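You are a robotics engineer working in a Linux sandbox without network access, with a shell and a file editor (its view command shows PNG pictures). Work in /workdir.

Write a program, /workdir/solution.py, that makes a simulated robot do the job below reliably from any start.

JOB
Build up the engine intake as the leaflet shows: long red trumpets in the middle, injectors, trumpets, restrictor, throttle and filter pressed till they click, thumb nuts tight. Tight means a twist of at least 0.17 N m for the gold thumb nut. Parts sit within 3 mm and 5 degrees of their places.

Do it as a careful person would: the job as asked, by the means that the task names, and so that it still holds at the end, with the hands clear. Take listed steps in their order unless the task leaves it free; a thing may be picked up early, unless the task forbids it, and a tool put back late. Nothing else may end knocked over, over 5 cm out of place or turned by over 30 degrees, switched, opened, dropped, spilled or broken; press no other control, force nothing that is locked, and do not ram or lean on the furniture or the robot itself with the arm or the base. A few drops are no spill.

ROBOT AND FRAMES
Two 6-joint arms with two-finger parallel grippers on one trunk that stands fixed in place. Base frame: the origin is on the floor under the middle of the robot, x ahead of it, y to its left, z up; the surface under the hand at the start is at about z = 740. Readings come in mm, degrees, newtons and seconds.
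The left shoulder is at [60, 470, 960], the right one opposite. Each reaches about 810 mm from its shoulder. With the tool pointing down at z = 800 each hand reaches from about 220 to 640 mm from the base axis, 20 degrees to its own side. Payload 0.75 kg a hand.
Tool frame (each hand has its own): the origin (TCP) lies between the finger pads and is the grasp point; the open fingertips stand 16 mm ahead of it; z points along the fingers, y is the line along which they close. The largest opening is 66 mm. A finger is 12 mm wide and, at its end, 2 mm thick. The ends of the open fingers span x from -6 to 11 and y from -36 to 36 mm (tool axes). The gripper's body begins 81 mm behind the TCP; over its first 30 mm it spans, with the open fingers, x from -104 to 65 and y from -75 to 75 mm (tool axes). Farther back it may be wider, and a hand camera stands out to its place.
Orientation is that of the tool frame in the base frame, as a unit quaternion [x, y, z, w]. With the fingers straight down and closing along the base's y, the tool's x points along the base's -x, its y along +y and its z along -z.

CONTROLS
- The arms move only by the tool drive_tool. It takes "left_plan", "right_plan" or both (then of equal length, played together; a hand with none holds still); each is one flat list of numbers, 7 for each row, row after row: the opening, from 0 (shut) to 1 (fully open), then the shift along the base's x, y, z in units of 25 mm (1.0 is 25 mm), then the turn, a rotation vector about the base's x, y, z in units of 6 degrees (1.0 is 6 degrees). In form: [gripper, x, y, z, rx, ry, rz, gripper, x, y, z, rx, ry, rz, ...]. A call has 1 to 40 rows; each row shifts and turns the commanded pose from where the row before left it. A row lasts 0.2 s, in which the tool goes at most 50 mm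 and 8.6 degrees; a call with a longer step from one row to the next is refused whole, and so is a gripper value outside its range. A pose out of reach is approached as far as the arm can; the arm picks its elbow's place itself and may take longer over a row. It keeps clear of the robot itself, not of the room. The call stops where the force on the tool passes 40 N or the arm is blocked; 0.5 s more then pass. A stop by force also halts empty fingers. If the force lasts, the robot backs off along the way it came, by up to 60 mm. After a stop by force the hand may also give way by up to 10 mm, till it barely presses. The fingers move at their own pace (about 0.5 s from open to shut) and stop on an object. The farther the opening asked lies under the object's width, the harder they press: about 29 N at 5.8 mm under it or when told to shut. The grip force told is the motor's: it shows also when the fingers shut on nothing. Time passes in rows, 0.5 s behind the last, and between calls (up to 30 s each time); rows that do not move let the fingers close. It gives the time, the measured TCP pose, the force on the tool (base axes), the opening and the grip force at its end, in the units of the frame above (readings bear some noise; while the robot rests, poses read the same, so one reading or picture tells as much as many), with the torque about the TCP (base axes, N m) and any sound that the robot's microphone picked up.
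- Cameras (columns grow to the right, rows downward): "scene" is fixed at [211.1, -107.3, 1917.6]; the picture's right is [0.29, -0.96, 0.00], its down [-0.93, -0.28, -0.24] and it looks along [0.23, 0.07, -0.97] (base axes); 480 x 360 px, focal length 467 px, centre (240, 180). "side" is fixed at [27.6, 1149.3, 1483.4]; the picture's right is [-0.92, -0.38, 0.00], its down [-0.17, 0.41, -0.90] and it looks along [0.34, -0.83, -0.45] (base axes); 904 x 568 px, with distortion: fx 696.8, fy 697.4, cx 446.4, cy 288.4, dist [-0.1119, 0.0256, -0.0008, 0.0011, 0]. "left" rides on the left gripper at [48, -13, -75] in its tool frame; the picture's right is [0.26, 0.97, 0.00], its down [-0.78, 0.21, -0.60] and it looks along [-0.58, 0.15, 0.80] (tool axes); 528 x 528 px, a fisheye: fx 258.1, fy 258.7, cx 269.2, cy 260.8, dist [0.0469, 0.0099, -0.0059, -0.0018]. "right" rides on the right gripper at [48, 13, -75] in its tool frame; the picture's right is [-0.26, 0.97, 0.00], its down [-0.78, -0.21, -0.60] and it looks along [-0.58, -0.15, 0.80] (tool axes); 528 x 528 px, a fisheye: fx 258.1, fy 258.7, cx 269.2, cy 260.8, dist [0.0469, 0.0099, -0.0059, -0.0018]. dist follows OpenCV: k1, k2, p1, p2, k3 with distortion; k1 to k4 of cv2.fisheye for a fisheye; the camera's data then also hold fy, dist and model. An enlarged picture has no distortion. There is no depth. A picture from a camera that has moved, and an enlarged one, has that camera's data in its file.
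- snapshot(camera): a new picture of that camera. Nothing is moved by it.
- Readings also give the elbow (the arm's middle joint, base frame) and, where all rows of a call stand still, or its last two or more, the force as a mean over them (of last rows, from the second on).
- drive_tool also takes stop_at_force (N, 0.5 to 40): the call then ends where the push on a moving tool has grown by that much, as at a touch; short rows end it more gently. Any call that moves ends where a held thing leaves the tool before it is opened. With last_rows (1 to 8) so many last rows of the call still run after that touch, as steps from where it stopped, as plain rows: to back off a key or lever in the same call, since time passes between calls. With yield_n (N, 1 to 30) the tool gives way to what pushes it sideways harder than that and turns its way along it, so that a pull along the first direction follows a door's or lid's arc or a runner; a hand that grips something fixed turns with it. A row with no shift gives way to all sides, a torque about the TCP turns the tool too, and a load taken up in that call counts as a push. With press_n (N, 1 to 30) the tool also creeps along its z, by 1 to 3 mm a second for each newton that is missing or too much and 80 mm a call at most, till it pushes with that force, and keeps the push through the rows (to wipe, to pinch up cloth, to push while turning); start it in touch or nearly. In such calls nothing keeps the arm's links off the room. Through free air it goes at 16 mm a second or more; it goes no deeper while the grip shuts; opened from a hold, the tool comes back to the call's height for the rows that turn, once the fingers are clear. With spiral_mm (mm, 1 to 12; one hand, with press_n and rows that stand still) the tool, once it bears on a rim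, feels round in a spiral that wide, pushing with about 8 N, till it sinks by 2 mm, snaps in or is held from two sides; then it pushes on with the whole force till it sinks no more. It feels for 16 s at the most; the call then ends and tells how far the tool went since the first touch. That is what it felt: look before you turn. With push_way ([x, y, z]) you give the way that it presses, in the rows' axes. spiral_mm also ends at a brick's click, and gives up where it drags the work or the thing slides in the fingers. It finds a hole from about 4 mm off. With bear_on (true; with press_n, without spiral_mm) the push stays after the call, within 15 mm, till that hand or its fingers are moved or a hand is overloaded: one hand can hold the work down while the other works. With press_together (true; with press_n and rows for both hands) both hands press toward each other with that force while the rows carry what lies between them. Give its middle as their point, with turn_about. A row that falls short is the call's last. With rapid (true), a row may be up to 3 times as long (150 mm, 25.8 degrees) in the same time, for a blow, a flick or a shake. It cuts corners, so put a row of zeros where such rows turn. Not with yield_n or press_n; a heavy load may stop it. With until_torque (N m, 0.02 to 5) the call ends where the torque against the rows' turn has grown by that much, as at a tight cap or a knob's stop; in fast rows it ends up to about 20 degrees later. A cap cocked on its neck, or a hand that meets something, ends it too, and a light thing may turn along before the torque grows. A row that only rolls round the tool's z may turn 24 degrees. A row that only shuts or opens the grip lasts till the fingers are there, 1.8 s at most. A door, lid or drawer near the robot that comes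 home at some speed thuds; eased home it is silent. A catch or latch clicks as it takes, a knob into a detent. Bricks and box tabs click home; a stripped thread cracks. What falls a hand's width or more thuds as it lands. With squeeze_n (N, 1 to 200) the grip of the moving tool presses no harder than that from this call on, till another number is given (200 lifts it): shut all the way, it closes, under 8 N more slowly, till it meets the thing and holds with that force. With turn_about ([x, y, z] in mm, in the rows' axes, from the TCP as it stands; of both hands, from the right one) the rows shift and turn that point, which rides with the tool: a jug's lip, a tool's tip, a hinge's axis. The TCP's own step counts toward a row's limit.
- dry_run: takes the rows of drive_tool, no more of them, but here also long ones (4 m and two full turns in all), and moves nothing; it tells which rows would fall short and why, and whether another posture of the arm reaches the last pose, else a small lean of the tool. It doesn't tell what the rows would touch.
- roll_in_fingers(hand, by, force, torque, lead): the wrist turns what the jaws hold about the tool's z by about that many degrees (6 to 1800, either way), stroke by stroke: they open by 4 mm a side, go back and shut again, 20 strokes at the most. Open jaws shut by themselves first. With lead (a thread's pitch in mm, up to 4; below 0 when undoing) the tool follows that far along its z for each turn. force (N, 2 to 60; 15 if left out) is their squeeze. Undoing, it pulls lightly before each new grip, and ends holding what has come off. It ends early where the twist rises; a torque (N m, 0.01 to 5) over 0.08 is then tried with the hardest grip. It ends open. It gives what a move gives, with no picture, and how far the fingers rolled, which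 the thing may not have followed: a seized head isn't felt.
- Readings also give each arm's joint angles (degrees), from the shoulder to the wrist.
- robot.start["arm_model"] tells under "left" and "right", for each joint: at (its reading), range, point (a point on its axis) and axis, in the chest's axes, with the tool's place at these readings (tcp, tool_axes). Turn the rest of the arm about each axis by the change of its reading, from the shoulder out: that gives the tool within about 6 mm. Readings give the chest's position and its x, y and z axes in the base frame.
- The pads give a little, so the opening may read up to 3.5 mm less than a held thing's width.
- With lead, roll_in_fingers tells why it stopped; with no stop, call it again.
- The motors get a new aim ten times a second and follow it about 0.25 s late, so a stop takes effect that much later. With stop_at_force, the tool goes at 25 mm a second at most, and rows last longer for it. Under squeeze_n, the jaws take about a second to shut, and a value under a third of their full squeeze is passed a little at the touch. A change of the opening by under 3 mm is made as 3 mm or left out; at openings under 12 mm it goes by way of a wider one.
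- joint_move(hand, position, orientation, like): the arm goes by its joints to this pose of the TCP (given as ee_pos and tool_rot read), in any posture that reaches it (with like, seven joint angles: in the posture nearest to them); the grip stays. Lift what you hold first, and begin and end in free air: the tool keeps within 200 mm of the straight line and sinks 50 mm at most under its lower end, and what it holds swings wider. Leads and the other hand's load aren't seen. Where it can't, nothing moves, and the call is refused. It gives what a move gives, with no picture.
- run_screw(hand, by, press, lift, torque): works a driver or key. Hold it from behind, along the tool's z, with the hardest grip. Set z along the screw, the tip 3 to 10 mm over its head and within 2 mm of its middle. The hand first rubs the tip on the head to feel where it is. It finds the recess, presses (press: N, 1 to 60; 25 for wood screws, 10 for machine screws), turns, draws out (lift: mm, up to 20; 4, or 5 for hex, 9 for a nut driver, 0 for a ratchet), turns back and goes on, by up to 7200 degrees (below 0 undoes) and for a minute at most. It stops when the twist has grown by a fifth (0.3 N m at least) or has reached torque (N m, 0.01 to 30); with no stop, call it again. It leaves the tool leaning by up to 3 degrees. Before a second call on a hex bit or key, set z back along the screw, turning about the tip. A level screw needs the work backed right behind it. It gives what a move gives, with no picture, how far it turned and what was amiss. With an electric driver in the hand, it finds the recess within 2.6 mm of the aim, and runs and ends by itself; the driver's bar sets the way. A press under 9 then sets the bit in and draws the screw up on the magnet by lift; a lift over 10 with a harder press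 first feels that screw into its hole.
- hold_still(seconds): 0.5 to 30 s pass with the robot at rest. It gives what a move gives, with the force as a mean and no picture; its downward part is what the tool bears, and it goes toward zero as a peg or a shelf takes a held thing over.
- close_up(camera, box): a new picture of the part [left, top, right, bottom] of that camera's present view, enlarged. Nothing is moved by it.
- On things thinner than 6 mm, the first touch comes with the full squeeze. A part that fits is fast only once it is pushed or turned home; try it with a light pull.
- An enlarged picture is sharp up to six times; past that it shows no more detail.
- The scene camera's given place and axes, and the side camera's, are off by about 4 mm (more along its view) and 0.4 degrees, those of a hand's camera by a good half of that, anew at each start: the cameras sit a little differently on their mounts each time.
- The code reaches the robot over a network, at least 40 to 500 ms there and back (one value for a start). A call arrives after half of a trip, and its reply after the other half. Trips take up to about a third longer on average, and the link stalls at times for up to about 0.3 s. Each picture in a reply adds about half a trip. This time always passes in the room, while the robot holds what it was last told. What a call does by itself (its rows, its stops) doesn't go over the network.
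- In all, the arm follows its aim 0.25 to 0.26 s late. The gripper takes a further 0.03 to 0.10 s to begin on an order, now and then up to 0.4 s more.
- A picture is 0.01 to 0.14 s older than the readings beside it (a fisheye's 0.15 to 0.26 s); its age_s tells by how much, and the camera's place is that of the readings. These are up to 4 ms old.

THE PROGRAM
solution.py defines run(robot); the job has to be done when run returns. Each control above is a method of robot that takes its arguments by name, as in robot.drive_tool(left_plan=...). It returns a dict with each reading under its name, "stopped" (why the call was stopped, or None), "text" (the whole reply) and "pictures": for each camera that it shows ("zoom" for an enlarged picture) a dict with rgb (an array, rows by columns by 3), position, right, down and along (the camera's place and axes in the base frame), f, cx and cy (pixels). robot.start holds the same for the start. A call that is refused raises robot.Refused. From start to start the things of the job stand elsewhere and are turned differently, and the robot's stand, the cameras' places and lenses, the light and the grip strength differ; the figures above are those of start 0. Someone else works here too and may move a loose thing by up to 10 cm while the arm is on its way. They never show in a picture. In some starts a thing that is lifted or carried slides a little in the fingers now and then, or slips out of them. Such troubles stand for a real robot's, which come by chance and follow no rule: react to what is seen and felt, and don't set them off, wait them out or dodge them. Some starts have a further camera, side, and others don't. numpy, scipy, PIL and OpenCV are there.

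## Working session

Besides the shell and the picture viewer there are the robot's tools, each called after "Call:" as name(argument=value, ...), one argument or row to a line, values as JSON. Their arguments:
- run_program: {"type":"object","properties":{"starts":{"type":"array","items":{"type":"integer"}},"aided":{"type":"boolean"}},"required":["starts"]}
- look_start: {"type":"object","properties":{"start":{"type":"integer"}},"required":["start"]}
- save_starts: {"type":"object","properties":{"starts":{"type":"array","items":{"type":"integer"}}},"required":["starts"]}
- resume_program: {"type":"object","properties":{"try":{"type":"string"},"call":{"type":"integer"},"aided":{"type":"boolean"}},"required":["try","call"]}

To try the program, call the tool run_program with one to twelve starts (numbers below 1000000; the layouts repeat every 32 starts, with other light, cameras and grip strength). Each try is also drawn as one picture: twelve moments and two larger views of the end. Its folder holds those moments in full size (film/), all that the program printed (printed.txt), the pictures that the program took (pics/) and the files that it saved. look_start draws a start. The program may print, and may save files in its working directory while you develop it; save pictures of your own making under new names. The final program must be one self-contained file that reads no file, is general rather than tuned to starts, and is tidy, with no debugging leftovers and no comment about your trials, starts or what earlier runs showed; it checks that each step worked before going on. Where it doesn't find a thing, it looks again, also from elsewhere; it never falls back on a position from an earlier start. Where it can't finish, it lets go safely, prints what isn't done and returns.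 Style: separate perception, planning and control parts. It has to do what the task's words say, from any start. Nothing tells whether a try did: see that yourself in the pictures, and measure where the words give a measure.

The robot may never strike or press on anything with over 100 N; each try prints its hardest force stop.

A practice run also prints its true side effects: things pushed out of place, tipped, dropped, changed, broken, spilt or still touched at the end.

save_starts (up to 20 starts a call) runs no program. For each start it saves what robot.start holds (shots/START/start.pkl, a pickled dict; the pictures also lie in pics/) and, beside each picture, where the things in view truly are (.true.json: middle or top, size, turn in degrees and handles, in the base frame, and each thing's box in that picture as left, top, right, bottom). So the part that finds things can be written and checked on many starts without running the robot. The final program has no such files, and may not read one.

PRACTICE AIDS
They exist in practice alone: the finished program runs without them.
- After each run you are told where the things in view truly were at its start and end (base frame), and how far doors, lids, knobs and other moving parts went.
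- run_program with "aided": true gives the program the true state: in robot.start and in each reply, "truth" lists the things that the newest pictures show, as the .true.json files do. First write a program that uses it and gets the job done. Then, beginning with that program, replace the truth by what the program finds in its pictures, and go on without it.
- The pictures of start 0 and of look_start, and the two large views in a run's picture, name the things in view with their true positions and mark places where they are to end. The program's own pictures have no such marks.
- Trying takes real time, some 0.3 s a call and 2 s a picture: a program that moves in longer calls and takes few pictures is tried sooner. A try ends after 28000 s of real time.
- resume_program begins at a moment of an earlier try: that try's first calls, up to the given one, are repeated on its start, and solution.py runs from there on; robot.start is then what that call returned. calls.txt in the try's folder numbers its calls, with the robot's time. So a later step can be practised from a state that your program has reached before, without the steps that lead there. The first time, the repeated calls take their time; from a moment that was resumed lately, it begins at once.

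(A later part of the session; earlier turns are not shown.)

```bash
cd /workdir; cat src/a_head* src/b_solids* src/c_things*
```

```text
"""Builds up the engine intake on its jig with two soft arms.

The file has five parts: geometry, the shapes of the things, perception, planning and
control; the job itself comes last. Lengths are in mm and angles in radians unless a name
says otherwise. A pose is a 4 x 4 matrix.
"""
import itertools

import cv2
import numpy as np
from scipy.spatial import ConvexHull
from scipy.spatial.transform import Rotation


class Mishap(Exception):
    """Something that went wrong and may come right with a new look and a new try."""


class Trouble(Exception):
    """Something that keeps the job from going on."""


# ======================================================================================
# Geometry
# ======================================================================================
DEG = np.pi / 180
UP = np.array([0.0, 0.0, 1.0])


def rot_x(a):
    c, s = np.cos(a), np.sin(a)
    return np.array([[1, 0, 0], [0, c, -s], [0, s, c]])


def rot_y(a):
    c, s = np.cos(a), np.sin(a)
    return np.array([[c, 0, s], [0, 1, 0], [-s, 0, c]])


def rot_z(a):
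    c, s = np.cos(a), np.sin(a)
    return np.array([[c, -s, 0], [s, c, 0], [0, 0, 1]])


def rot_of(vector):
    return cv2.Rodrigues(np.asarray(vector, float))[0]


def rotvec(R):
    return Rotation.from_matrix(R).as_rotvec()


def pose(R=np.eye(3), p=(0, 0, 0)):
    T = np.eye(4)
    T[:3, :3], T[:3, 3] = R, p
    return T


def upright(x, y, z, yaw=0.0):
    return pose(rot_z(yaw), (x, y, z))


def spun(T, angle):
    """A pose turned about its own z axis."""
    return T @ pose(rot_z(angle))


def inv(T):
    return pose(T[:3, :3].T, -T[:3, :3].T @ T[:3, 3])


def apply(T, points):
    return np.asarray(points, float) @ T[:3, :3].T + T[:3, 3]


def shifted(T, by):
    return T + pose(p=by) - np.eye(4)


def nudge(twist):
    """The pose of a small shift (first three numbers) and turn (last three)."""
    return pose(rot_of(twist[3:]), twist[:3])


def twist_of(T):
    return np.r_[T[:3, 3], rotvec(T[:3, :3])]


def yaw_of(T):
    return np.arctan2(T[1, 0] - T[0, 1], T[0, 0] + T[1, 1])


def tilt_of(T):
    return np.arccos(np.clip(T[2, 2], -1, 1))


def standing(T):
    """Whether the z axis of a pose points more or less up."""
    return T[2, 2] > 0.7


def wrap(angle, period=2 * np.pi):
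    return (angle + period / 2) % period - period / 2


def length(v):
    return np.linalg.norm(v, axis=-1)


def spread(shift, turn_deg):
    """Six standard deviations from those of a shift (mm) and of a turn (degrees)."""
    return np.r_[np.broadcast_to(shift, 3), np.broadcast_to(turn_deg, 3) * DEG]


def apart(A, B, shift, turn_deg):
    """How far two poses are apart, in units of a shift (mm) and a turn (degrees)."""
    return length(twist_of(inv(A) @ B) / spread(shift, turn_deg))


def between(A, B, step, turn_step=7.5 * DEG):
    """Evenly spaced poses on the straight way from A to B, without A."""
    shift, turn = B[:3, 3] - A[:3, 3], rotvec(B[:3, :3] @ A[:3, :3].T)
    count = int(max(length(shift) / step, length(turn) / turn_step)) + 1
    return [pose(rot_of(turn * t) @ A[:3, :3], A[:3, 3] + shift * t) for t in np.arange(1, count + 1) / count]


# ======================================================================================
# Shapes
# ======================================================================================
def line_samples(a, b, step):
    a, b = np.asarray(a, float), np.asarray(b, float)
    n = max(1, int(length(b - a) / step))
    t = (np.arange(n) + 0.5) / n
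    return a + t[:, None] * (b - a), np.tile((b - a) / length(b - a), (n, 1))


def ring_samples(x, y, z, radius, step):
    n = max(12, int(2 * np.pi * radius / step))
    a = np.arange(n) * 2 * np.pi / n
    return (np.c_[x + radius * np.cos(a), y + radius * np.sin(a), np.full(n, z)],
            np.c_[-np.sin(a), np.cos(a), np.zeros(n)])


class Round:
    """A turned solid. Its outer wall and its bore are lists of (radius, height) going up;
    rings are its circular edges that show well."""

    def __init__(self, wall, bore=None, rings=(), at=(0, 0), outline=True):
        self.wall = np.array(wall, float)
        self.bore = None if bore is None else np.array(bore, float)
        self.rings, self.at, self.outline = rings, np.array(at, float), outline
        reach = self.wall[:, 0].max()
        self.low = np.r_[self.at - reach, self.wall[0, 1]]
        self.high = np.r_[self.at + reach, self.wall[-1, 1]]

    def distance(self, P):
        """Roughly how far points lie outside the solid (negative inside)."""
        r, z = length(P[..., :2] - self.at), P[..., 2]
        side = r - np.interp(z, self.wall[:, 1], self.wall[:, 0])
        if self.bore is not None:
            side = np.maximum(side, np.interp(z, self.bore[:, 1], self.bore[:, 0]) - r)
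        return box_distance(side, np.maximum(self.low[2] - z, z - self.high[2]))

    def edges(self, eye, step):
        found = [ring_samples(*self.at, z, r, step) for r, z in self.rings]
        away = eye[:2] - self.at
        for (r0, z0), (r1, z1) in zip(self.wall, self.wall[1:]) if self.outline else ():
            if z1 - z0 < 2:
                continue
            graze = (r0 + (r1 - r0) * (eye[2] - z0) / (z1 - z0)) / max(length(away), 1e-6)
            for sign in (-1, 1) if abs(graze) < 0.95 else ():
                a = np.arctan2(away[1], away[0]) + sign * np.arccos(graze)
                out = np.array([np.cos(a), np.sin(a)])
                found.append(line_samples([*(self.at + r0 * out), z0], [*(self.at + r1 * out), z1], step))
        return found


class Knurl(Round):
    """A round solid with a hole and a fluted rim; the flutes show only in a fine picture."""

    def __init__(self, radius, depth, flutes, hole, z0, z1):
        super().__init__(cylinder(radius, z0, z1), cylinder(hole, z0, z1), [(hole, z1)], outline=False)
        self.radius, self.depth, self.flutes = radius, depth, flutes

    def distance(self, P):
        return super().distance(P) + self.depth * (length(P[..., :2]) > self.radius / 2)

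    def edges(self, eye, step):
        depth, count = (self.depth, 7 * self.flutes) if step < 1.4 else (0.0, int(2 * np.pi * self.radius / step))
        a = np.linspace(0, 2 * np.pi, count, endpoint=False)
        rim = lambda a: (self.radius + depth * np.cos(self.flutes * a))[:, None] * np.c_[np.cos(a), np.sin(a)]
        along = np.c_[rim(a + 1e-3) - rim(a), np.zeros(len(a))]
        return super().edges(eye, step) + [(np.c_[rim(a), np.full(len(a), z)], along / length(along)[:, None])
                                           for z in self.wall[:, 1]]


class Slab:
    """A prism over a convex outline (counter-clockwise), with round holes (x, y, radius).
    levels are the heights at which the outline shows as an edge."""

    def __init__(self, outline, z0, z1, holes=(), levels=None, sparse=1.0):
        self.outline, self.holes, self.sparse = np.array(outline, float), holes, sparse
        self.levels = (z1,) if levels is None else levels
        along = np.roll(self.outline, -1, 0) - self.outline
        self.normals = np.c_[along[:, 1], -along[:, 0]] / length(along)[:, None]
        self.offsets = (self.normals * self.outline).sum(1)
        self.low, self.high = np.r_[self.outline.min(0), z0], np.r_[self.outline.max(0), z1]

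    def distance(self, P):
        side = (P[..., :2] @ self.normals.T - self.offsets).max(-1)
        for x, y, r in self.holes:
            side = np.maximum(side, r - length(P[..., :2] - (x, y)))
        return box_distance(side, np.maximum(self.low[2] - P[..., 2], P[..., 2] - self.high[2]))

    def edges(self, eye, step):
        found = [ring_samples(x, y, self.high[2], r, step) for x, y, r in self.holes]
        for z in self.levels:
            for a, b in zip(self.outline, np.roll(self.outline, -1, 0)):
                found.append(line_samples([*a, z], [*b, z], step * self.sparse))
        return found


class Hull:
    """The convex hull of corners; lines are the pairs of corners that show as edges."""

    def __init__(self, corners, lines=(), sparse=1.0):
        self.corners, self.lines, self.sparse = np.array(corners, float), lines, sparse
        self.planes = np.unique(ConvexHull(self.corners).equations.round(6), axis=0)
        self.low, self.high = self.corners.min(0), self.corners.max(0)

    def distance(self, P):
        return (P @ self.planes[:, :3].T + self.planes[:, 3]).max(-1)

    def edges(self, eye, step):
        return [line_samples(self.corners[a], self.corners[b], step * self.sparse) for a, b in self.lines]


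class Laid:
    """A solid at a pose of its own within a thing; the pose may also squash it."""

    def __init__(self, solid, T):
        self.solid, self.T, self.back = solid, T, np.linalg.inv(T)
        corners = apply(T, box_corners(solid))
        self.low, self.high = corners.min(0), corners.max(0)

    def distance(self, P):
        return self.solid.distance(apply(self.back, P))

    def edges(self, eye, step):
        return [(apply(self.T, points), tangents @ self.T[:3, :3].T)
                for points, tangents in self.solid.edges(apply(self.back, eye), step)]


def box_corners(solid):
    return list(itertools.product(*zip(solid.low, solid.high)))


def box_distance(a, b):
    return np.hypot(np.maximum(a, 0), np.maximum(b, 0)) + np.minimum(np.maximum(a, b), 0)


def rectangle(x0, x1, y0, y1):
    return [(x0, y0), (x1, y0), (x1, y1), (x0, y1)]


def clipped(half_x, half_y, cut_x, cut_y):
    """A rectangle about the origin with its corners cut off."""
    half = [(half_x, cut_y - half_y), (half_x, half_y - cut_y), (half_x - cut_x, half_y), (cut_x - half_x, half_y)]
    return half + [(-x, -y) for x, y in half]


def cylinder(radius, z0, z1):
    return [(radius, z0), (radius, z1)]


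class Body:
    """Solids at a pose."""

    def __init__(self, solids, T):
        self.solids, self.T = solids, T

    def distance(self, points, within):
        """How far points lie outside the body; `within` for all that lie farther."""
        P = apply(inv(self.T), points)
        least = np.full(P.shape[:-1], float(within))
        for solid in self.solids:
            near = ((P > solid.low - within) & (P < solid.high + within)).all(-1)
            if near.any():
                least[near] = np.minimum(least[near], solid.distance(P[near]))
        return least

    def corners(self):
        """For each solid, points whose convex hull covers it."""
        return [apply(self.T, s.corners if isinstance(s, Hull) else box_corners(s)) for s in self.solids]




class Kind:
    """What is known about a sort of thing. Its frame lies in the middle of its foot, turned as it
    is on the finished intake. period is the turn after which it looks the same (0 if round);
    face is the height of the edges that show best from above; paint, if it has a colour, is the
    range of its hue (degrees) and its least saturation. A soft kind is squashed by the fingers."""

    def __init__(self, name, solids, count, face, paint=None, period=0.0, soft=False):
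        self.name, self.solids, self.count = name, solids, count
        self.face, self.paint, self.period, self.soft = face, paint, period, soft
        self.low = np.min([s.low for s in solids], 0)
        self.high = np.max([s.high for s in solids], 0)
        self.height = self.high[2]
        self.middle = np.array([0, 0, self.height / 2])
        self.flipped = pose(rot_y(np.pi), 2 * self.middle)
        self.lying = self.on_its_side() if isinstance(solids[0], Round) else None

    def on_its_side(self):
        """The pose in which it lies over the origin with its top toward +x."""
        radii, heights = (self.solids[0].wall - (0, self.middle[2])).T
        level, slope = min(((radii * np.cos(a) - heights * np.sin(a)).max(), a) for a in np.arange(-15, 15, 0.5) * DEG)
        R = rot_y(np.pi / 2 - slope)
        return pose(R, level * UP - R @ self.middle)


def board(half_width, run, rise):
    corners = [(x, y, z) for x, z in ((0, 2), (run, rise), (run, 0)) for y in (-half_width, half_width)]
    return Hull(corners, [(0, 1), (0, 2), (1, 3), (2, 3)], sparse=2)


def trumpet(height):
    wall = [(18.3, 0), (18.3, 7.5), (21, 7.5), (21, 10.5), (19, 12.5), (19, height - 14), (21.5, height - 6),
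            (26, height - 2), (26, height)]
    bore = [(16, 0), (16, height - 14), (19.5, height - 4), (23.5, height)]
    return [Round(wall, bore, [(26, height - 0.5), (21, 7.5)])]


TABLE_Z = 740.0
CYLINDERS_Y = (-105, -35, 35, 105)
STUDS_Y = (-70, 70)
FRONT_X = -78.0
PLATE_Z, BOSS_Z, DECK_Z, FRONT_TIP_Z, REAR_TIP_Z = 13.9, 25.9, 55.9, 90.3, 130.3
FLUTE = 20 * DEG
RACK_SLOTS_Y, RACK_FLOOR_Z = (-82.5, -27.5, 27.5, 82.5), 6.5
THROTTLE_SHAFT = pose(rot_x(np.pi / 2), (0, 0, 19.4))

JIG = Kind("jig", [
    Slab(rectangle(-114, 50, -150, 150), 0, 7.4, levels=(), sparse=2),
    Slab(rectangle(-112.8, -99.2, -30, 30), 7, 8.2),
    Slab(rectangle(-94, 26, -128, 128), 7.4, PLATE_Z, sparse=2),
    Slab(clipped(44, 148, 5.3, 17.8), 47, DECK_Z, holes=[(0, y, 19) for y in CYLINDERS_Y], sparse=2),
    *[Round(cylinder(23, PLATE_Z, 47), cylinder(19, PLATE_Z, 47), at=(0, y), outline=False) for y in CYLINDERS_Y],
    *[Round([(11, PLATE_Z), (11, BOSS_Z - 1), (10, BOSS_Z)], [(5.3, PLATE_Z), (5.3, BOSS_Z - 0.8), (6, BOSS_Z)],
            [(11, PLATE_Z), (5.3, BOSS_Z - 0.8)], at=(FRONT_X, y)) for y in CYLINDERS_Y],
    *[Round(cylinder(2.85, PLATE_Z, FRONT_TIP_Z), at=(FRONT_X, y)) for y in STUDS_Y],
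    *[Round(cylinder(2.85, DECK_Z, REAR_TIP_Z), at=(0, y)) for y in STUDS_Y],
], 1, DECK_Z, period=2 * np.pi)
LEAFLET = Kind("leaflet", [board(210, 149, 259)], 1, 2, period=2 * np.pi)
RACK = Kind("rack", [Slab(rectangle(-20, 20, -105, 105), 0, 17, sparse=1.5)], 1, 17, (20, 50, 0.3), np.pi)
INJECTOR = Kind("injector", [
    Round([(4.2, 0), (4.9, 0.9), (4.9, 11), (7.7, 11), (7.7, 23), (8, 23), (8, 40), (5.6, 44.5), (4.9, 44.5), (4.9, 51.3), (3.4, 52.8)],
          rings=[(4.9, 0.9), (7.7, 11), (8, 23), (4.9, 51.3), (3.4, 52.8)]),
    Slab(rectangle(-15.4, -6, -6, 6), 29.4, 38, levels=(29.4,)),
    Laid(Slab(rectangle(30.3, 36.7, -4.3, 4.3), 0, 15.4), pose(rot_y(-np.pi / 2))),
], 4, 52.8, (105, 160, 0.5), 2 * np.pi)
PILLAR = Kind("pillar", [
    Round(cylinder(9, 0, 46), [(4.2, 0), (3.25, 1), (3.25, 45), (4.2, 46)], [(9, 45.3), (3.25, 45), (4.2, 46), (9, 0.7), (4.2, 0), (3.25, 1)]),
], 2, 45.3)
RAIL = Kind("fuel rail", [
    Slab(rectangle(-11, 11, -122, 122), 0, 18, holes=[(0, y, 3.5) for y in STUDS_Y], levels=(0, 18)),
    Slab(rectangle(-7, 7, -138, 138), 2, 16, levels=()),
], 1, 18, (250, 300, 0.35), np.pi)
NUT = Kind("thumb nut", [Knurl(11.1, 0.45, 18, 3.3, 3, 13), Round(cylinder(7, 0, 3), outline=False)], 4, 13, (34, 64, 0.5))
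SHORT = Kind("short trumpet", trumpet(36), 2, 36, (195, 240, 0.45))
LONG = Kind("long trumpet", trumpet(50), 2, 50, (-16, 12, 0.6))
COVER = Kind("plenum cover", [
    Slab(clipped(41, 145, 5.2, 17.4), 0, 62, holes=[(0, y, 3.7) for y in STUDS_Y], sparse=2),
    Round([(23.1, 62), (23.1, 75), (21.9, 76)], [(18.2, 62), (18.2, 75), (19.2, 76)], [(23.1, 75), (21.9, 76), (18.2, 75), (23.1, 63)]),
], 1, 62, period=np.pi)
RESTRICTOR = Kind("restrictor", [
    Round([(17.9, 0), (17.9, 9), (21.8, 9), (21.8, 13.8), (18.2, 15.5), (13.1, 35), (13.1, 41), (21.9, 47), (21.9, 59)],
          [(14, 0), (10, 40), (18, 50), (18, 58), (19.4, 59)], [(21.9, 59), (19.4, 59), (21.9, 47), (21.8, 9.5)]),
], 1, 59, (12, 34, 0.7))
THROTTLE = Kind("throttle", [
    Round([(17.9, 0), (17.9, 9), (22.9, 9), (22.9, 28.5), (22, 29.4), (17.9, 29.4), (17.9, 38.3), (17.2, 39)],
          cylinder(14.9, 0, 39), [(17.9, 38.3), (14.9, 38.4), (22.9, 28.5), (22.9, 9.8)]),
    Laid(Round(cylinder(8, 23, 27.1), rings=[(8, 23), (8, 27.1)]), THROTTLE_SHAFT),
    Laid(Round(cylinder(2.4, -25, 23), rings=[(2.4, -25)]), THROTTLE_SHAFT),
], 1, 39, period=2 * np.pi)
FILTER = Kind("air filter", [
    Round([(28.5, 0), (28.5, 12.1), (27.6, 12.1), (23.1, 51.3), (24.5, 51.3), (24.5, 60.4), (12, 62.3)],
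          rings=[(28.5, 0.5), (28.5, 12.1), (24.5, 51.3), (24.5, 60.4)]),
], 1, 60.4, soft=True)
STAND = Kind("room that the arms leave round their stand", [Slab(rectangle(-300, 182, -700, 700), 0, 105)], 1, 105)


class Thing(Body):
    """A thing in the room. One that is astray may have fallen and hasn't been seen from close by since.
    Once it is set on the jig it has a seat, and `move` is the transfer that brought it there."""

    def __init__(self, kind, T, astray=False):
        super().__init__(kind.solids, T)
        self.kind, self.astray = kind, astray
        self.seat, self.move, self.clicked = None, None, False

    @property
    def middle(self):
        return apply(self.T, self.kind.middle)


def free_slots(things):
    """The poses for injectors in the slots of the rack that are empty."""
    slots = [rack.T @ pose(p=(0, y, RACK_FLOOR_Z)) for rack in things if rack.kind is RACK for y in RACK_SLOTS_Y]
    injectors = [thing for thing in things if thing.kind is INJECTOR]
    return [slot for slot in slots if all(length(thing.middle - apply(slot, INJECTOR.middle)) > 20 for thing in injectors)]


class Seat:
    """Where a part belongs on the jig. It first meets what takes it `depth` above that, and comes to
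    `rest` above it till it is pressed or screwed home. host is the kind that takes it, if not the jig."""

    def __init__(self, kind, x, y, z, depth, rest=0.0, host=None):
        self.kind, self.T, self.depth, self.rest, self.host = kind, pose(p=(x, y, z)), depth, rest, host


LEAFLET_STEPS = (
    ("injectors", [Seat(INJECTOR, FRONT_X, y, 15.5, 10.5, 1.5) for y in CYLINDERS_Y]),
    ("rail pillars", [Seat(PILLAR, FRONT_X, y, PLATE_Z, FRONT_TIP_Z - PLATE_Z) for y in STUDS_Y]),
    ("fuel rail", [Seat(RAIL, FRONT_X, 0, 60, FRONT_TIP_Z - 60)]),
    ("nuts on the rail", [Seat(NUT, FRONT_X, y, 78, FRONT_TIP_Z - 78, 6.3) for y in STUDS_Y]),
    ("trumpets", [Seat(LONG if abs(y) < 70 else SHORT, 0, y, 48, 8, 1.5) for y in CYLINDERS_Y]),
    ("plenum cover", [Seat(COVER, 0, 0, DECK_Z, REAR_TIP_Z - DECK_Z)]),
    ("nuts on the cover", [Seat(NUT, 0, y, 118, REAR_TIP_Z - 118, 6.3) for y in STUDS_Y]),
    ("restrictor", [Seat(RESTRICTOR, 0, 0, 123, 9, 1.5, COVER)]),
    ("throttle", [Seat(THROTTLE, 0, 0, 173, 9, 1.5, RESTRICTOR)]),
    ("air filter", [Seat(FILTER, 0, 0, 202.8, 9, 1.2, THROTTLE)]),
)
```

```bash
cd /workdir; cat src/cc_robot* src/d_vision*
```

```text
# ======================================================================================
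# The robot's build
# ======================================================================================
UPPER_ARM, ELBOW_OFFSET, FOREARM, WRIST_TO_TCP = 305.94, 11.31 * DEG, 300.0, 199.7
FULL_OPENING = 66.0
PINCH = np.array([2.0, 0.0, 10.0])   # the point between the fingertips that holds a thing
TIP = np.array([7.5, 0.0, 15.5])     # the point between the fingertips that presses on a thing


def tool_pose(q):
    """The tool's pose, seen from the shoulder, at the six joint angles."""
    waist = rot_z(q[0])
    forearm = waist @ rot_y(q[1] + q[2])
    R = forearm @ rot_z(q[3]) @ rot_y(q[4]) @ rot_z(q[5])
    return pose(R, (waist @ rot_y(q[1] + ELBOW_OFFSET))[:, 2] * UPPER_ARM + forearm[:, 2] * FOREARM + R[:, 2] * WRIST_TO_TCP)


def joint_angles(T):
    """The joint angles for a tool pose, or a row of them, seen from the shoulder; the arm is straight if that is too far."""
    x, y, z = (T[..., :3, 3] - T[..., :3, 2] * WRIST_TO_TCP).T
    bend = np.arccos(np.clip((x * x + y * y + z * z - UPPER_ARM ** 2 - FOREARM ** 2) / (2 * UPPER_ARM * FOREARM), -1, 1))
    waist = np.arctan2(y, x)
    pitch = np.arctan2(np.hypot(x, y), z) - np.arctan2(FOREARM * np.sin(bend), UPPER_ARM + FOREARM * np.cos(bend))
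    M = Rotation.from_euler("ZY", np.stack([waist, pitch + bend], -1)).inv().as_matrix() @ T[..., :3, :3]
    return np.stack([waist, pitch - ELBOW_OFFSET, bend + ELBOW_OFFSET, np.arctan2(M[..., 1, 2], M[..., 0, 2]),
                     np.arccos(np.clip(M[..., 2, 2], -1, 1)), np.arctan2(M[..., 2, 1], -M[..., 2, 0])], -1)


def hand_turn(heading, roll, lean):
    """The orientation of a tool whose fingers lean from straight down toward a heading, and whose jaws
    are rolled out of level; for arrays of angles, an array of orientations."""
    angles = np.stack(np.broadcast_arrays(heading, roll, np.pi - lean), -1)
    return Rotation.from_euler("ZXY", angles.reshape(-1, 3)).as_matrix().reshape(*angles.shape, 3)


def hand_pose(point, heading, lean):
    """The pose of a tool with level jaws that pinches at a point."""
    R = hand_turn(heading, 0, lean)
    return pose(R, point - R @ PINCH)


def heading_of(T):
    return np.arctan2(-T[..., 0, 1], T[..., 1, 1])


def roll_of(T):
    return np.arcsin(np.clip(T[..., 2, 1], -1, 1))


def lean_of(T):
    return np.arctan2(-T[..., 2, 0], -T[..., 2, 2])


def lined_up(in_tool):
    """The pose of a thing in the tool frame once the jaws have squared its axis to themselves."""
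    hinge = np.cross((0, 1, 0), in_tool[:3, 2])
    R = rot_of(hinge / length(hinge) * np.arcsin(in_tool[1, 2]))
    return pose(R, PINCH - R @ PINCH) @ in_tool


def finger_section(back):
    """A finger's extent in x, and in y from its pad, `back` mm behind its tip."""
    return (np.interp(back, (0, 68, 88), (-3.5, -29, -21)), np.interp(back, (0, 68, 88), (7.5, 27, 21)),
            0.1 * back, min(2 + 0.5 * back, 28))


def fingers(T, opening):
    """The two fingers of a tool at T as a body."""
    corners = np.array([(x, y + opening / 2, 16.0 - back) for back in (0, 52, 68, 88)
                        for x in finger_section(back)[:2] for y in finger_section(back)[2:]])
    return Body([Hull(corners), Hull(corners * (1, -1, 1))], T)


def hand_balls(opening, camera):
    """Balls (x, y, z, radius) in the tool frame that cover the hand."""
    balls = []
    for back in (1, 3, 5.5, 8.5, 12, 16, 21, 27, 34, 42, 52, 64, 78):
        x0, x1, y0, y1 = finger_section(back)
        r = (y1 - y0) / 2
        for x in np.linspace(x0 + 0.8 * r, x1 - 0.8 * r, 5):
            balls += [(x, side * (opening / 2 + y0 + r), 16 - back, r) for side in (-1, 1)]
    balls += [(x, y, -87, 16) for x in (-8, 8) for y in np.linspace(-64, 64, 11)]
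    balls += [(x, 0, z, 30) for x, z in ((-12, -115), (-5, -145), (0, -175), (0, -205))]
    balls += [(x, y, z, 17) for x, z in ((-50, -122), (-72, -120), (-95, -110), (-98, -122)) for y in (-9, 9)]
    return np.array(balls + [(*(camera + (4.6, 0, -6.4)), 14), (32, camera[1], -85, 8)])
# ======================================================================================
# Perception: pictures and the fitting of shapes to their edges
# ======================================================================================
class View:
    """A picture with its lens; T is the camera's pose."""

    def __init__(self, rgb, T, focal, centre, fisheye=None):
        self.rgb, self.T, self.fisheye = rgb, T, fisheye
        self.focal, self.centre = np.array(focal, float), np.array(centre, float)
        self.size = np.array(rgb.shape[1::-1])
        self._slopes, self._fields = None, {}

    @classmethod
    def of(cls, picture):
        """The view of a picture as the robot gives it."""
        axes = Rotation.from_matrix(np.c_[picture["right"], picture["down"], picture["along"]]).as_matrix()
        fisheye = np.array(picture["dist"]) if picture.get("model") == "fisheye" else None
        centre = np.array([picture["cx"], picture["cy"]]) - (0.5 if fisheye is None else 0.0)
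        return cls(picture["rgb"], pose(axes, picture["position"]), (picture["f"], picture.get("fy", picture["f"])), centre, fisheye)

    def shrunk(self, factor):
        size = np.round(self.size * factor).astype(int)
        scale = size / self.size
        return View(cv2.resize(self.rgb, tuple(size), interpolation=cv2.INTER_AREA), self.T, self.focal * scale,
                    (self.centre + 0.5) * scale - 0.5, self.fisheye)

    def matrix(self):
        return np.array([[self.focal[0], 0, self.centre[0]], [0, self.focal[1], self.centre[1]], [0, 0, 1]])

    def pixels(self, P):
        """Where points in the camera's frame show."""
        if self.fisheye is None:
            return P[..., :2] / np.maximum(P[..., 2:], 1e-3) * self.focal + self.centre
        r = length(P[..., :2]) + 1e-9
        angle = np.minimum(np.arctan2(r, P[..., 2]), 1.4)
        bent = angle * np.polyval(np.r_[self.fisheye[::-1], 1], angle ** 2)
        return P[..., :2] * (bent / r)[..., None] * self.focal + self.centre

    def project(self, points):
        return self.pixels(apply(inv(self.T), points))

    def contains(self, uv, margin=5):
        inside = ((uv > margin) & (uv < self.size - 1 - margin)).all(-1)
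        if self.fisheye is not None:
            inside &= length((uv - self.centre) / self.focal) < 1.11
        return inside

    def slopes(self):
        """The gradient of the light along u and along v, and the gain that makes it a contrast."""
        if self._slopes is None:
            light = cv2.GaussianBlur(((self.rgb.astype(np.float32) + 6) / 128) ** 2.2, (0, 0), 0.8)
            level = cv2.GaussianBlur(light.mean(2), (0, 0), 3.0)[..., None]
            grey = light.mean(2, keepdims=True)
            light = grey + 1.4 * (light - grey)
            self._slopes = [cv2.Scharr(light, cv2.CV_32F, 1 - k, k) / 32 for k in (0, 1)] + [58 * level ** -0.7]
        return self._slopes

    def field(self, blur):
        """Edge strength (0 to 1) times exp(2i * the direction of the edge's normal)."""
        if 0 not in self._fields:
            du, dv, gain = self.slopes()
            du, dv = du * gain, dv * gain
            uu, vv, uv = (du * du).mean(2), (dv * dv).mean(2), (du * dv).mean(2)
            self._fields[0] = np.dstack([uu - vv, 2 * uv]) / (uu + vv + EDGE_CONTRAST ** 2)[..., None]
        if blur not in self._fields:
            self._fields[blur] = cv2.GaussianBlur(self._fields[0], (0, 0), blur)
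        return self._fields[blur].view(np.complex64)[..., 0]


EDGE_CONTRAST = 3.0
SIGHT_STEPS = np.r_[0.8, 1.6, np.arange(2.5, 30, 1.6), np.arange(30, 200, 3.0)]


def unhidden(points, eye, bodies):
    """Which points can be seen from the eye."""
    rays = eye - points
    far = length(rays)
    way = points[:, None] + (rays / far[:, None])[:, None] * np.minimum(SIGHT_STEPS, far[:, None] - 5)[..., None]
    seen = np.ones(len(points), bool)
    for body in bodies:
        if seen.any():
            seen[seen] = body.distance(way[seen], 0.0).min(1) > -0.25
    return seen


class Fit:
    """A shape fitted to a picture. T is its pose, support the share of its edges that lie on
    edges of the picture, and info the inverse covariance of T in the frame of the search."""

    def __init__(self, T, support=0.0, count=0, info=np.zeros((6, 6)), twist=np.zeros(6)):
        self.T, self.support, self.count, self.info, self.twist = T, support, count, info, twist


class EdgeFitter:
    """Finds the pose of solids near a guess. The pose may differ from the guess by a twist in
    the frame `pivot`, with the standard deviations `sigma`."""

    def __init__(self, view, solids, guess, sigma, pivot=None, hiders=(), riders=(), step=None, keep=None):
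        self.view, self.solids, self.guess, self.sigma = view, solids, guess, np.maximum(sigma, 1e-6)
        self.pivot = guess if pivot is None else pivot
        self.hiders, self.riders, self.keep = list(hiders), riders, keep
        self.step = step or 3.5 * length(view.T[:3, 3] - guess[:3, 3]) / view.focal[0]

    def pose_at(self, twist):
        return self.pivot @ nudge(twist) @ inv(self.pivot) @ self.guess

    def sample(self, twist):
        """Picks the edge points that show at this twist; tells whether there are enough."""
        T, eye = self.pose_at(twist), self.view.T[:3, 3]
        found = [e for solid in self.solids for e in solid.edges(apply(inv(T), eye), self.step)]
        points, tangents = (np.vstack(part) for part in zip(*found))
        world = apply(T, points)
        shown = self.view.contains(self.view.project(world))
        if self.keep is not None:
            shown &= self.keep(world)
        carried = [Body(body.solids, T @ inv(self.guess) @ body.T) for body in self.riders]
        shown[shown] = unhidden(world[shown], eye, self.hiders + [Body(self.solids, T)] + carried)
        self.points, self.tangents = points[shown], tangents[shown]
        return len(self.points) >= 8

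    def image(self, twist):
        """The pixels of the edge points, their normals, and the pixels' change per sigma."""
        to_camera = inv(self.view.T)
        local = apply(inv(self.pivot) @ self.guess, self.points)
        at = lambda t, P: self.view.pixels(apply(to_camera @ self.pivot @ nudge(t), P))
        uv = at(twist, local)
        along = at(twist, local + 0.1 * self.tangents @ (inv(self.pivot) @ self.guess)[:3, :3].T) - uv
        normals = np.c_[along[:, 1], -along[:, 0]] / (length(along)[:, None] + 1e-9)
        change = np.stack([(at(twist + 1e-3 * s, local) - uv) * 1e3 for s in np.diag(self.sigma)], -1)
        return uv, normals, change

    def candidates(self, twist, reach, blur, count):
        """The best-scoring twists on a grid; reach is in pixels, or None for the whole prior."""
        uv, normals, change = self.image(twist)
        thin = np.linspace(0, len(uv) - 1, min(len(uv), 260)).astype(int)
        uv, normals, change = uv[thin], normals[thin], change[thin]
        across = np.einsum("nk,nkj->nj", normals, change)
        ways = np.linalg.svd(across, full_matrices=False)[2]
        gains = ((across @ ways.T) ** 4).mean(0) ** 0.25
        spans = 2.6 * gains if reach is None else np.minimum(2.6 * gains, reach)
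        while np.prod(2 * np.floor(spans / (1.4 * blur) + 0.4) + 1) > 16000:
            blur = round(blur * 1.25, 1)
        ticks = [np.arange(-n, n + 1) * 1.4 * blur / g for n, g in zip(np.floor(spans / (1.4 * blur) + 0.4), gains + 1e-9)]
        grid = np.stack(np.meshgrid(*ticks), -1).reshape(-1, 6) @ ways
        grid = grid[length(grid + twist / self.sigma) < max(3.4, length(twist / self.sigma) + 0.1)]
        u, v = (np.clip((uv[:, k] + 0.5 + grid @ change[:, k].T).astype(int), 0, self.view.size[k] - 1) for k in (0, 1))
        turn = ((normals[:, 0] - 1j * normals[:, 1]) ** 2).astype(np.complex64)
        score = (self.view.field(blur)[v, u] @ turn).real / len(uv)
        score *= np.exp(-0.012 * ((grid + twist / self.sigma) ** 2).sum(1))
        best = []
        for _ in range(count):
            k = score.argmax()
            if np.isfinite(score[k]):
                best.append(twist + grid[k] * self.sigma)
                score[length((grid - grid[k]) @ ways.T * gains) < 2.5 * blur] = -np.inf
        return best, blur

    def offsets(self, uv, normals, window):
        """For each point the distance along its normal to the likeliest edge, and its weight."""
        t = np.arange(-2.5 * window - 1, 2.5 * window + 1.01, 0.5)
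        where = (uv[:, None] + t[:, None] * normals[:, None]).astype(np.float32)
        du, dv, gain = (cv2.remap(s, where, None, cv2.INTER_CUBIC) for s in self.view.slopes())
        across = length(du * normals[:, None, :1] + dv * normals[:, None, 1:]) / np.sqrt(3)
        along = length(du * normals[:, None, 1:] - dv * normals[:, None, :1]) / np.sqrt(3)
        middle = across[:, 1:-1]
        peak = (middle >= across[:, :-2]) & (middle > across[:, 2:]) & (middle > 1.8 * along[:, 1:-1])
        contrast = np.abs(middle * gain[:, 1:-1])
        strength = peak * contrast ** 2 / (contrast ** 2 + EDGE_CONTRAST ** 2)
        k = (strength * contrast ** 0.3 * np.exp(-0.5 * (t[1:-1] / window) ** 2)).argmax(1)
        rows = np.arange(len(uv))
        a, b, c = (across[rows, k + j] for j in range(3))
        return t[k + 1] + 0.25 * np.clip((a - c) / np.minimum(a - 2 * b + c, -1e-6), -1, 1), strength[rows, k]

    def polish(self, twist, windows):
        for window in windows:
            uv, normals, change = self.image(twist)
            gap, strength = self.offsets(uv, normals, window)
            J = np.einsum("nk,nkj->nj", normals, change)
            now, move = twist / self.sigma, np.zeros(6)
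            for _ in range(3):
                miss = gap - J @ move
                weight = strength / (1 + (miss / (0.6 * window)) ** 2) ** 2
                weight *= min(0.5, 120 / len(uv)) / window ** 2
                info = J.T @ (weight[:, None] * J)
                move = np.linalg.solve(info + np.eye(6), J.T @ (weight * gap) - now)
            twist = twist + move * self.sigma
        support = np.mean(strength * np.exp(-0.5 * (miss / 0.8) ** 2))
        return Fit(self.pose_at(twist), support, len(uv), info / np.outer(self.sigma, self.sigma), twist)

    def run(self, tries=4):
        if not self.sample(np.zeros(6)):
            return Fit(self.guess)
        merit = lambda fit: fit.support * np.exp(-0.012 * length(fit.twist / self.sigma) ** 2)
        starts, first_blur = self.candidates(np.zeros(6), None, 1.5, tries)
        fits = []
        for twist in starts:
            blur = first_blur
            if not self.sample(twist):
                continue
            while blur > 1.5:
                (twist,), blur = self.candidates(twist, 1.3 * blur, max(1.5, round(blur / 2, 1)), 1)
            fits.append(self.polish(twist, (2.0, 1.5, 1.0)))
        if not fits or not self.sample(max(fits, key=merit).twist):
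            return Fit(self.guess)
        best = self.polish(max(fits, key=merit).twist, (1.0,))
        if tries > 1:
            _, ways = np.linalg.eigh(best.info * np.outer(self.sigma, self.sigma))
            across = np.einsum("nk,nkj->nj", *self.image(best.twist)[1:])
            for way in ways.T:
                size = 4.0 / (np.abs(across @ way).max() + 1e-9)
                for step in (-size, size) if size < 2.5 else ():
                    best = max(best, self.polish(best.twist + step * way * self.sigma, (2.0, 1.5, 1.0)), key=merit)
        return self.polish(best.twist, (1.0, 0.8)) if self.sample(best.twist) else Fit(self.guess)


def best_turn(view, thing, hiders):
    """The pose of a thing with a round body, turned about its axis to where its other solids fit best."""
    body, *details = thing.solids
    scores = []
    for turn in np.arange(-180, 180, 4) * DEG:
        fitter = EdgeFitter(view, details, spun(thing.T, turn), np.zeros(6), hiders=[Body([body], thing.T), *hiders], step=1.0)
        if fitter.sample(np.zeros(6)):
            uv, normals, _ = fitter.image(np.zeros(6))
            u, v = np.round(uv).astype(int).T
            scores.append(((view.field(1.5)[v, u] @ (normals[:, 0] - 1j * normals[:, 1]) ** 2).real / np.sqrt(len(uv)), turn))
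    return spun(thing.T, max(scores, default=(0, 0))[1])


def spin_doubt(kind):
    """By how many degrees a thing may be turned about its axis from where it is thought to be."""
    return 5 if kind in (INJECTOR, THROTTLE, NUT) else 1.5 if kind.period else 0


def best(fits):
    return max(fits, key=lambda fit: fit.support, default=Fit(None))


def fit_resting(view, kind, guess, shift, tilt_deg, hiders, body_only=False, tries=4):
    """Fits a thing that stands or lies within about `shift` (x, y, z) of a guess."""
    solids, spin = (kind.solids[:1], 0) if body_only else (kind.solids, spin_doubt(kind))
    turns = (tilt_deg, tilt_deg, spin) if abs(guess[2, 2]) > 0.7 else (spin, 4, 2 * shift[0])
    pivot = upright(*apply(guess, kind.middle), np.arctan2(guess[1, 2], guess[0, 2]))
    return EdgeFitter(view, solids, guess, spread(shift, turns), pivot, hiders).run(tries)


def fit_any_spin(view, kind, guess, shift, tilt_deg, hiders):
    """Like fit_resting, for a thing that may be turned about its axis by any angle."""
    if kind in (INJECTOR, THROTTLE):
        guess = best_turn(view, Thing(kind, fit_resting(view, kind, guess, shift, tilt_deg, hiders, True).T), hiders)
    return fit_resting(view, kind, guess, shift, tilt_deg, hiders)
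```

```bash
cd /workdir; cat src/e_survey* src/h_bench*
```

```text
# ======================================================================================
# Perception: the table as the scene camera shows it
# ======================================================================================
WORK_AREA = np.array([[200.0, -600.0], [820.0, 600.0]])
LOOKING_DOWN = np.array([[0.0, -1.0, 0.0], [-1.0, 0.0, 0.0], [0.0, 0.0, -1.0]])


def painted(rgb, paint):
    """Which pixels have a hue in the given range and at least the given saturation."""
    hue, saturation, _ = cv2.split(cv2.cvtColor(rgb.astype(np.float32) / 255, cv2.COLOR_RGB2HSV))
    return ((hue - paint[0]) % 360 <= paint[1] - paint[0]) & (saturation >= paint[2])


def plan_view(tiles, mm_per_pixel=0.8):
    """Joins enlarged pictures of one camera into a picture that looks straight down."""
    T = pose(LOOKING_DOWN, tiles[0].T[:3, 3])
    focal = (T[2, 3] - TABLE_Z) / mm_per_pixel
    spanned = apply(inv(T), [(*corner, TABLE_Z + z) for corner in WORK_AREA for z in (0, 80)])
    spanned = spanned[:, :2] / spanned[:, 2:] * focal
    width, height = np.ptp(spanned, axis=0).astype(int) // 2 * 2
    view = View(np.zeros((height, width, 3), np.uint8), T, (focal, focal), -spanned.min(0))
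    for tile in tiles:
        warp = tile.matrix() @ tile.T[:3, :3].T @ LOOKING_DOWN @ np.linalg.inv(view.matrix())
        warped = lambda image, how: cv2.warpPerspective(image, warp, (width, height), flags=how | cv2.WARP_INVERSE_MAP)
        inside = warped(np.pad(np.ones(tile.size[::-1] - 4, np.uint8), 2), cv2.INTER_NEAREST) > 0
        view.rgb[inside] = warped(tile.rgb, cv2.INTER_CUBIC)[inside]
    return view


class Survey:
    """Finds things that stand on the table in a picture that looks straight down."""

    def __init__(self, view):
        self.view = view
        self.field = view.field(2.0)[::2, ::2]
        self.colours = cv2.GaussianBlur(view.rgb, (0, 0), 0.8)[::2, ::2]
        red, green, blue = cv2.split(cv2.GaussianBlur(view.rgb, (0, 0), 1.2).astype(np.float32) + 1)
        greenness = (2 * green - red - blue) / (red + green + blue)
        self.greenness = greenness / np.median(greenness[green > 1])
        top = cv2.morphologyEx(np.uint8(self.greenness[::2, ::2] > 0.6), cv2.MORPH_OPEN, np.ones((9, 9), np.uint8))
        outline = max(cv2.findContours(top, cv2.RETR_EXTERNAL, cv2.CHAIN_APPROX_SIMPLE)[0], key=cv2.contourArea)
        self.table = cv2.fillConvexPoly(np.zeros_like(top), cv2.convexHull(outline), 1)

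    def on_table(self, cell, height=0.0):
        """The point at a height above the table that shows in a cell."""
        ray = LOOKING_DOWN @ np.r_[(2 * np.array(cell) - self.view.centre) / self.view.focal, 1]
        return self.view.T[:3, 3] + ray * (self.view.T[2, 3] - TABLE_Z - height)

    def table_top(self):
        corners = np.array([self.on_table(cell)[:2] for cell in cv2.convexHull(cv2.findNonZero(self.table))[:, 0]])
        return Slab(corners[ConvexHull(corners).vertices], -1000, 3000)

    def clear_of(self, bodies):
        """Which cells show the table and none of the bodies."""
        clear = self.table.copy()
        for body in bodies:
            for corners in body.corners():
                cv2.fillConvexPoly(clear, cv2.convexHull((self.view.project(corners) / 2).astype(np.int32)), 0)
        return clear

    def stencil(self, kind, yaw):
        """The edges of the kind's face, as they would show in the field, and the area within them."""
        below = upright(*self.view.T[:2, 3], TABLE_Z, yaw)
        points, tangents = (np.vstack(a) for a in zip(*[e for s in kind.solids for e in s.edges(1000 * UP, 1.4)]))
        level = np.abs(points[:, 2] - kind.face) < 1
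        cells = np.round((self.view.project(apply(below, points[level])) - self.view.centre) / 2).astype(int)
        along = tangents[level] @ below[:3, :3].T @ LOOKING_DOWN
        half = np.abs(cells).max(0)
        edges, area = np.zeros(2 * half[::-1] + 1, np.complex64), np.zeros(2 * half[::-1] + 1, np.float32)
        np.add.at(edges, tuple((cells + half).T[::-1]), (along[:, 1] - 1j * along[:, 0]) ** 2 / len(cells))
        cv2.fillConvexPoly(area, cv2.convexHull((cells + half).astype(np.int32)), 1)
        return edges, area / area.sum()

    def guesses(self, kind, known, most):
        """The poses at which the kind's face fits best."""
        slide = lambda image, stencil: cv2.filter2D(np.float32(image), -1, np.float32(stencil), borderType=cv2.BORDER_CONSTANT)
        yaws = np.arange(-90, 90, 3) * DEG if kind.period == np.pi else np.arange(-8, 9, 2) * DEG if kind is JIG else [0.0]
        colour = None if kind.paint is None else painted(self.colours, kind.paint)
        scores = []
        for yaw in yaws:
            edges, area = self.stencil(kind, yaw)
            score = slide(self.field.real, edges.real) + slide(self.field.imag, edges.imag)
            scores.append(score if colour is None else score * np.minimum(slide(colour, area) * 3, 1))
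        score, turn = np.max(scores, 0) * self.clear_of(known), np.argmax(scores, 0)
        for _ in range(most):
            row, column = np.unravel_index(score.argmax(), score.shape)
            if score[row, column] < 0.08:
                break
            yield upright(*self.on_table((column, row), kind.face)[:2], TABLE_Z, yaws[turn[row, column]])
            cv2.circle(score, (int(column), int(row)), int(kind.high[0]), 0, -1)

    def ground(self, cell, known):
        """The height above the table of what would show in a cell."""
        heights = np.arange(200.0, 0, -1)
        ray = np.array([self.on_table(cell, height) for height in heights])
        return max(heights[np.min([body.distance(ray, 1.0) for body in known], 0) < 0], default=0.0)

    def patches(self, kind, known):
        """Where a thing would rest that accounts for a patch of its colour or, if it has none, of any but the table's."""
        shown = self.greenness[::2, ::2] < 0.6 if kind.paint is None else painted(self.colours, kind.paint)
        beneath = () if kind.paint is None else (JIG, RACK) if kind is INJECTOR else (JIG,)
        shown = np.uint8(shown) & self.clear_of([thing for thing in known if thing.kind not in beneath])
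        _, _, sizes, middles = cv2.connectedComponentsWithStats(cv2.morphologyEx(shown, cv2.MORPH_OPEN, np.ones((3, 3), np.uint8)))
        shares = sizes[1:, cv2.CC_STAT_AREA] * 1.6 ** 2 / (2 * kind.high[0] * kind.height)
        for k in [k for k in np.argsort(np.abs(np.log(shares))) if 0.2 < shares[k] < 4][:4]:
            level = self.ground(middles[k + 1], known)
            yield np.r_[self.on_table(middles[k + 1], level + min(kind.height / 2, kind.high[0]))[:2], TABLE_Z + level]

    def toppled(self, kind, known):
        """Fits of a kind that lies or stands on its head."""
        postures = [pose(rot_z(yaw)) @ kind.lying for yaw in np.arange(0, 360, 20) * DEG] + [kind.flipped] * (kind is not PILLAR)
        for point in self.patches(kind, known):
            rough = best(fit_resting(self.view, kind, shifted(T, point), (4, 4, 1), 1, known, True, 2) for T in postures)
            fit = fit_any_spin(self.view, kind, rough.T, (1.5, 1.5, 1), 1, known)
            yield Fit(fit.T, fit.support * (0.88 if fit.T[2, 2] < -0.7 else 1.15))

    def find(self, kind, known, count, astray=False):
        """Up to `count` things of a kind that are not among the known ones; only those astray may have toppled."""
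        sigma = spread((2, 2, 0.5), (0, 0, 1.5 if kind.high[1] > 100 else 0))
        guesses = [] if kind is INJECTOR else list(self.guesses(kind, known, count + 3))
        if astray and kind.lying is not None and kind is not INJECTOR:
            guesses += [pose(p=point) for point in self.patches(kind, known)]
        fits = [EdgeFitter(self.view, kind.solids, guess, sigma, hiders=known).run(1) for guess in guesses]
        if astray and kind.lying is not None:
            fits += self.toppled(kind, known)
        found = []
        for fit in sorted(fits, key=lambda fit: -fit.support):
            thing = Thing(kind, fit.T, astray)
            if len(found) < count and fit.support > 0.3 and all(length(thing.middle - other.middle) > 1.5 * kind.high[0] for other in found):
                found.append(Thing(kind, best_turn(self.view, thing, []), astray) if kind is THROTTLE else thing)
        return found

    def shows(self, thing, others):
        """Whether a thing is still where it was."""
        if thing.kind is not INJECTOR:
            return fit_resting(self.view, thing.kind, thing.T, (2.5, 2.5, 0.5), 0.3, others, tries=2).support > 0.3
        points = np.vstack([ring_samples(0, 0, 32, radius, 1.0)[0] for radius in (4, 6, 8)])
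        u, v = np.clip(self.view.project(apply(thing.T, points)) + 0.5, 0, self.view.size - 1).astype(int).T
        return painted(self.view.rgb[v, u][None], INJECTOR.paint).mean() > 0.1

    def find_leaflet(self, jig):
        """The leaflet is fitted to the border of the green table top, so that its print doesn't count."""
        grey = np.clip((self.greenness - 0.45) * 400, 0, 120) + 60
        view = View(np.dstack([grey] * 3).astype(np.uint8), self.view.T, self.view.focal, self.view.centre)
        shown = lambda points: (points[:, 0] < WORK_AREA[1, 0] - 10) & (points[:, 2] < TABLE_Z + 150)
        fit = EdgeFitter(view, LEAFLET.solids, jig.T @ pose(p=(150, 0, 0)), spread((35, 35, 0.5), (0, 0, 7)), keep=shown).run(6)
        return Thing(LEAFLET, fit.T)


# ======================================================================================
# Perception: what is where
# ======================================================================================
LOOSE_KINDS = (RAIL, RACK, COVER, INJECTOR, SHORT, LONG, RESTRICTOR, NUT, FILTER, THROTTLE, PILLAR)
SEEN, SURE = 0.36, 0.5   # the support of a fit that counts, and of one that needs no second look


def squashed(kind, across, share):
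    """The solids of a kind, narrowed in one direction to a share of their width."""
    return [Laid(solid, pose(np.eye(3) - max(1 - share, 0) * np.outer(across, across))) for solid in kind.solids]


def best_fit(fit_near, guess):
    """Fits a thing near a guess; where that is poor, also near the outcome of a wider search."""
    fit = fit_near(guess, 1)
    return fit if fit.support > SURE else best([fit, fit_near(fit_near(guess, 3).T, 1)])


class Bench:
    """What is known of the things on the table, and the looks that keep it up to date."""

    def __init__(self, robot):
        self.robot = robot
        self.things, self.jig, self.table = [], None, None

    def others(self, *left_out):
        return [thing for thing in self.things if thing not in left_out]

    def loose(self, kind):
        return [thing for thing in self.things if thing.kind is kind and thing.seat is None]

    def occupant(self, seat):
        return next((thing for thing in self.things if thing.seat is seat), None)

    def scene_view(self):
        whole = View.of(self.robot.start["pictures"]["scene"])
        tile = whole.size / 3 + 2
        area = whole.project(np.array([(x, y, TABLE_Z) for x in np.arange(220, 800, 20) for y in np.arange(-540, 541, 20)], float))
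        tiles = []
        for corner in itertools.product(*[np.linspace(0, size - side, 3) for size, side in zip(whole.size, tile)]):
            if ((area > corner) & (area < corner + tile)).all(1).any():
                box = [float(v) for v in (*corner, *(corner + tile))]
                tiles.append(View.of(self.robot.close_up(camera="scene", box=box)["pictures"]["zoom"]))
        return plan_view(tiles)

    def missing(self, kind):
        return kind.count - sum(thing.kind is kind for thing in self.things)

    def forget(self, thing):
        self.things = self.others(thing)

    def survey(self):
        """Brings what is known up to date by the scene camera. The arms have to be out of the way."""
        survey = Survey(self.scene_view())
        self.things = [thing for thing in self.things
                       if thing.kind not in LOOSE_KINDS or thing.seat or survey.shows(thing, self.others(thing))]
        self.add_missing(survey)

    def survey_from(self, arm):
        """Looks for what is missing with a hand's camera."""
        camera = arm.calibration.camera(arm.q)
        self.add_missing(Survey(plan_view([arm.look(apply(camera, (0, 0, 100)), 64)[0]])))

    def add_missing(self, survey):
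        astray = self.jig is not None
        if self.jig is None:
            self.jig = next(iter(survey.find(JIG, [], 1)), None)
            if self.jig is None:
                return
            self.table = survey.table_top()
            self.things = [self.jig, survey.find_leaflet(self.jig), Thing(STAND, upright(0, 0, TABLE_Z))]
        for kind in LOOSE_KINDS:
            for slot in free_slots(self.things) if kind is INJECTOR else ():
                if self.missing(kind) and survey.shows(Thing(kind, slot), []):
                    self.things.append(Thing(kind, slot, astray))
            if self.missing(kind):
                self.things += survey.find(kind, self.things, self.missing(kind), astray)

    def sight_jig(self, arm, shift, turn_deg):
        """Learns from a look at the jig where the hand truly is."""
        view, q = arm.look()
        tool = arm.calibration.tool(q)
        hiders = [fingers(tool, arm.opening)] + self.others(self.jig)
        fit = EdgeFitter(view, JIG.solids, self.jig.T, spread(shift, turn_deg), pivot=tool, hiders=hiders, step=2.0).run(5)
        if fit.support > SEEN:
            arm.calibration.learn(q, fit, self.jig.T)

    def look_at(self, arm, thing, margin, around=None):
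        """A picture of a thing that the hand is above, or of a spot on it, and the bodies that may hide it."""
        kind = thing.kind
        view, q = arm.look(thing.middle, length(kind.high - kind.low) / 2 + margin) if around is None else arm.look(around, margin)
        return view, [fingers(arm.calibration.tool(q), arm.opening)] + self.others(thing)

    def inspect(self, arm, thing, shift, tilt_deg, around=None):
        """Fits a thing that the hand is above."""
        view, hiders = self.look_at(arm, thing, 2.5 * shift if around is None else 45, around)
        fit = fit_resting(view, thing.kind, thing.T, (shift, shift, 2), tilt_deg, hiders)
        if thing.kind is THROTTLE and fit.support < SURE:
            return best([fit, fit_any_spin(view, thing.kind, fit.T, (shift, shift, 2), tilt_deg, hiders)])
        return fit

    def check_loose(self, arm, thing):
        """Looks where a thing is that the hand is about to take and, if it is astray, which end is which."""
        kind = thing.kind
        if thing.astray and kind.lying is not None:
            view, hiders = self.look_at(arm, thing, 12)
            guesses = [thing.T] if kind is PILLAR or kind is INJECTOR and standing(thing.T) else [thing.T, thing.T @ kind.flipped]
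            fit = best(fit_any_spin(view, kind, T, (4, 4, 2), 1, hiders) for T in guesses)
        else:
            fit = self.inspect(arm, thing, 4, 0.3)
        if fit.support < SEEN:
            self.forget(thing)
            raise Mishap(f"the {kind.name} is not where it was")
        thing.T, thing.astray = fit.T, False

    def find_load(self, arm):
        """Looks how the load lies in the fingers; tells whether it shows there."""
        kind = arm.load.kind

        def fit_near(guess, doubt):
            view, q = arm.look(apply(arm.tool @ guess, kind.middle), length(kind.high - kind.low) / 2 + 6 * doubt)
            tool = arm.calibration.tool(q)
            solids = squashed(kind, guess[1, :3], (arm.opening + 0.8) / arm.grip.width) if kind.soft else kind.solids
            fit = EdgeFitter(view, solids, tool @ guess, spread((2, 1, 2), (1.5, 3, spin_doubt(kind))) * doubt,
                             pivot=tool @ pose(rot_y(np.arctan2(guess[0, 2], guess[2, 2])), PINCH),
                             hiders=[fingers(tool, arm.opening)] + self.others(arm.load)).run()
            return Fit(inv(tool) @ fit.T, fit.support)

        fit = best_fit(fit_near, arm.in_tool)
        if fit.support > SEEN:
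            arm.in_tool, arm.load.T = fit.T, arm.tool @ fit.T
        return fit.support > SEEN

    def check_load(self, arm):
        if not self.find_load(arm):
            raise Mishap(f"the {arm.load.kind.name} doesn't show in the fingers")

    def find_seat(self, arm, seat):
        """Where a seat is, after a look at the part that takes it."""
        goal = self.jig.T @ seat.T
        for host in (thing for thing in self.things if thing.kind is seat.host):
            mouth = (0, 0, host.kind.height)
            fit = self.inspect(arm, host, 1.5, 0.3, apply(host.T, mouth))
            if fit.support > SEEN:
                goal = shifted(goal, apply(fit.T, mouth) - apply(self.jig.T @ host.seat.T, mouth))
        return goal

    def check_seated(self, arm, part):
        """Looks at a part that was set on the jig; returns how far it stands above its seat. One that
        fails this twice running counts as loose again."""
        goal = self.jig.T @ part.seat.T
        for doubt in (1, 2):
            fit = self.inspect(arm, part, 1.2 * doubt, 0.6 * doubt)
            off = inv(goal) @ fit.T
            if fit.support > SEEN and length(off[:2, 3]) < 3.5 and off[2, 3] < part.seat.rest + 3.5 and tilt_of(off) < 4 * DEG:
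                part.T, part.astray = upright(*fit.T[:3, 3], yaw_of(fit.T)), False
                return off[2, 3]
        if part.astray and not part.clicked:
            part.seat = None
        part.astray = True
        raise Mishap(f"the {part.kind.name} isn't in its place")
```

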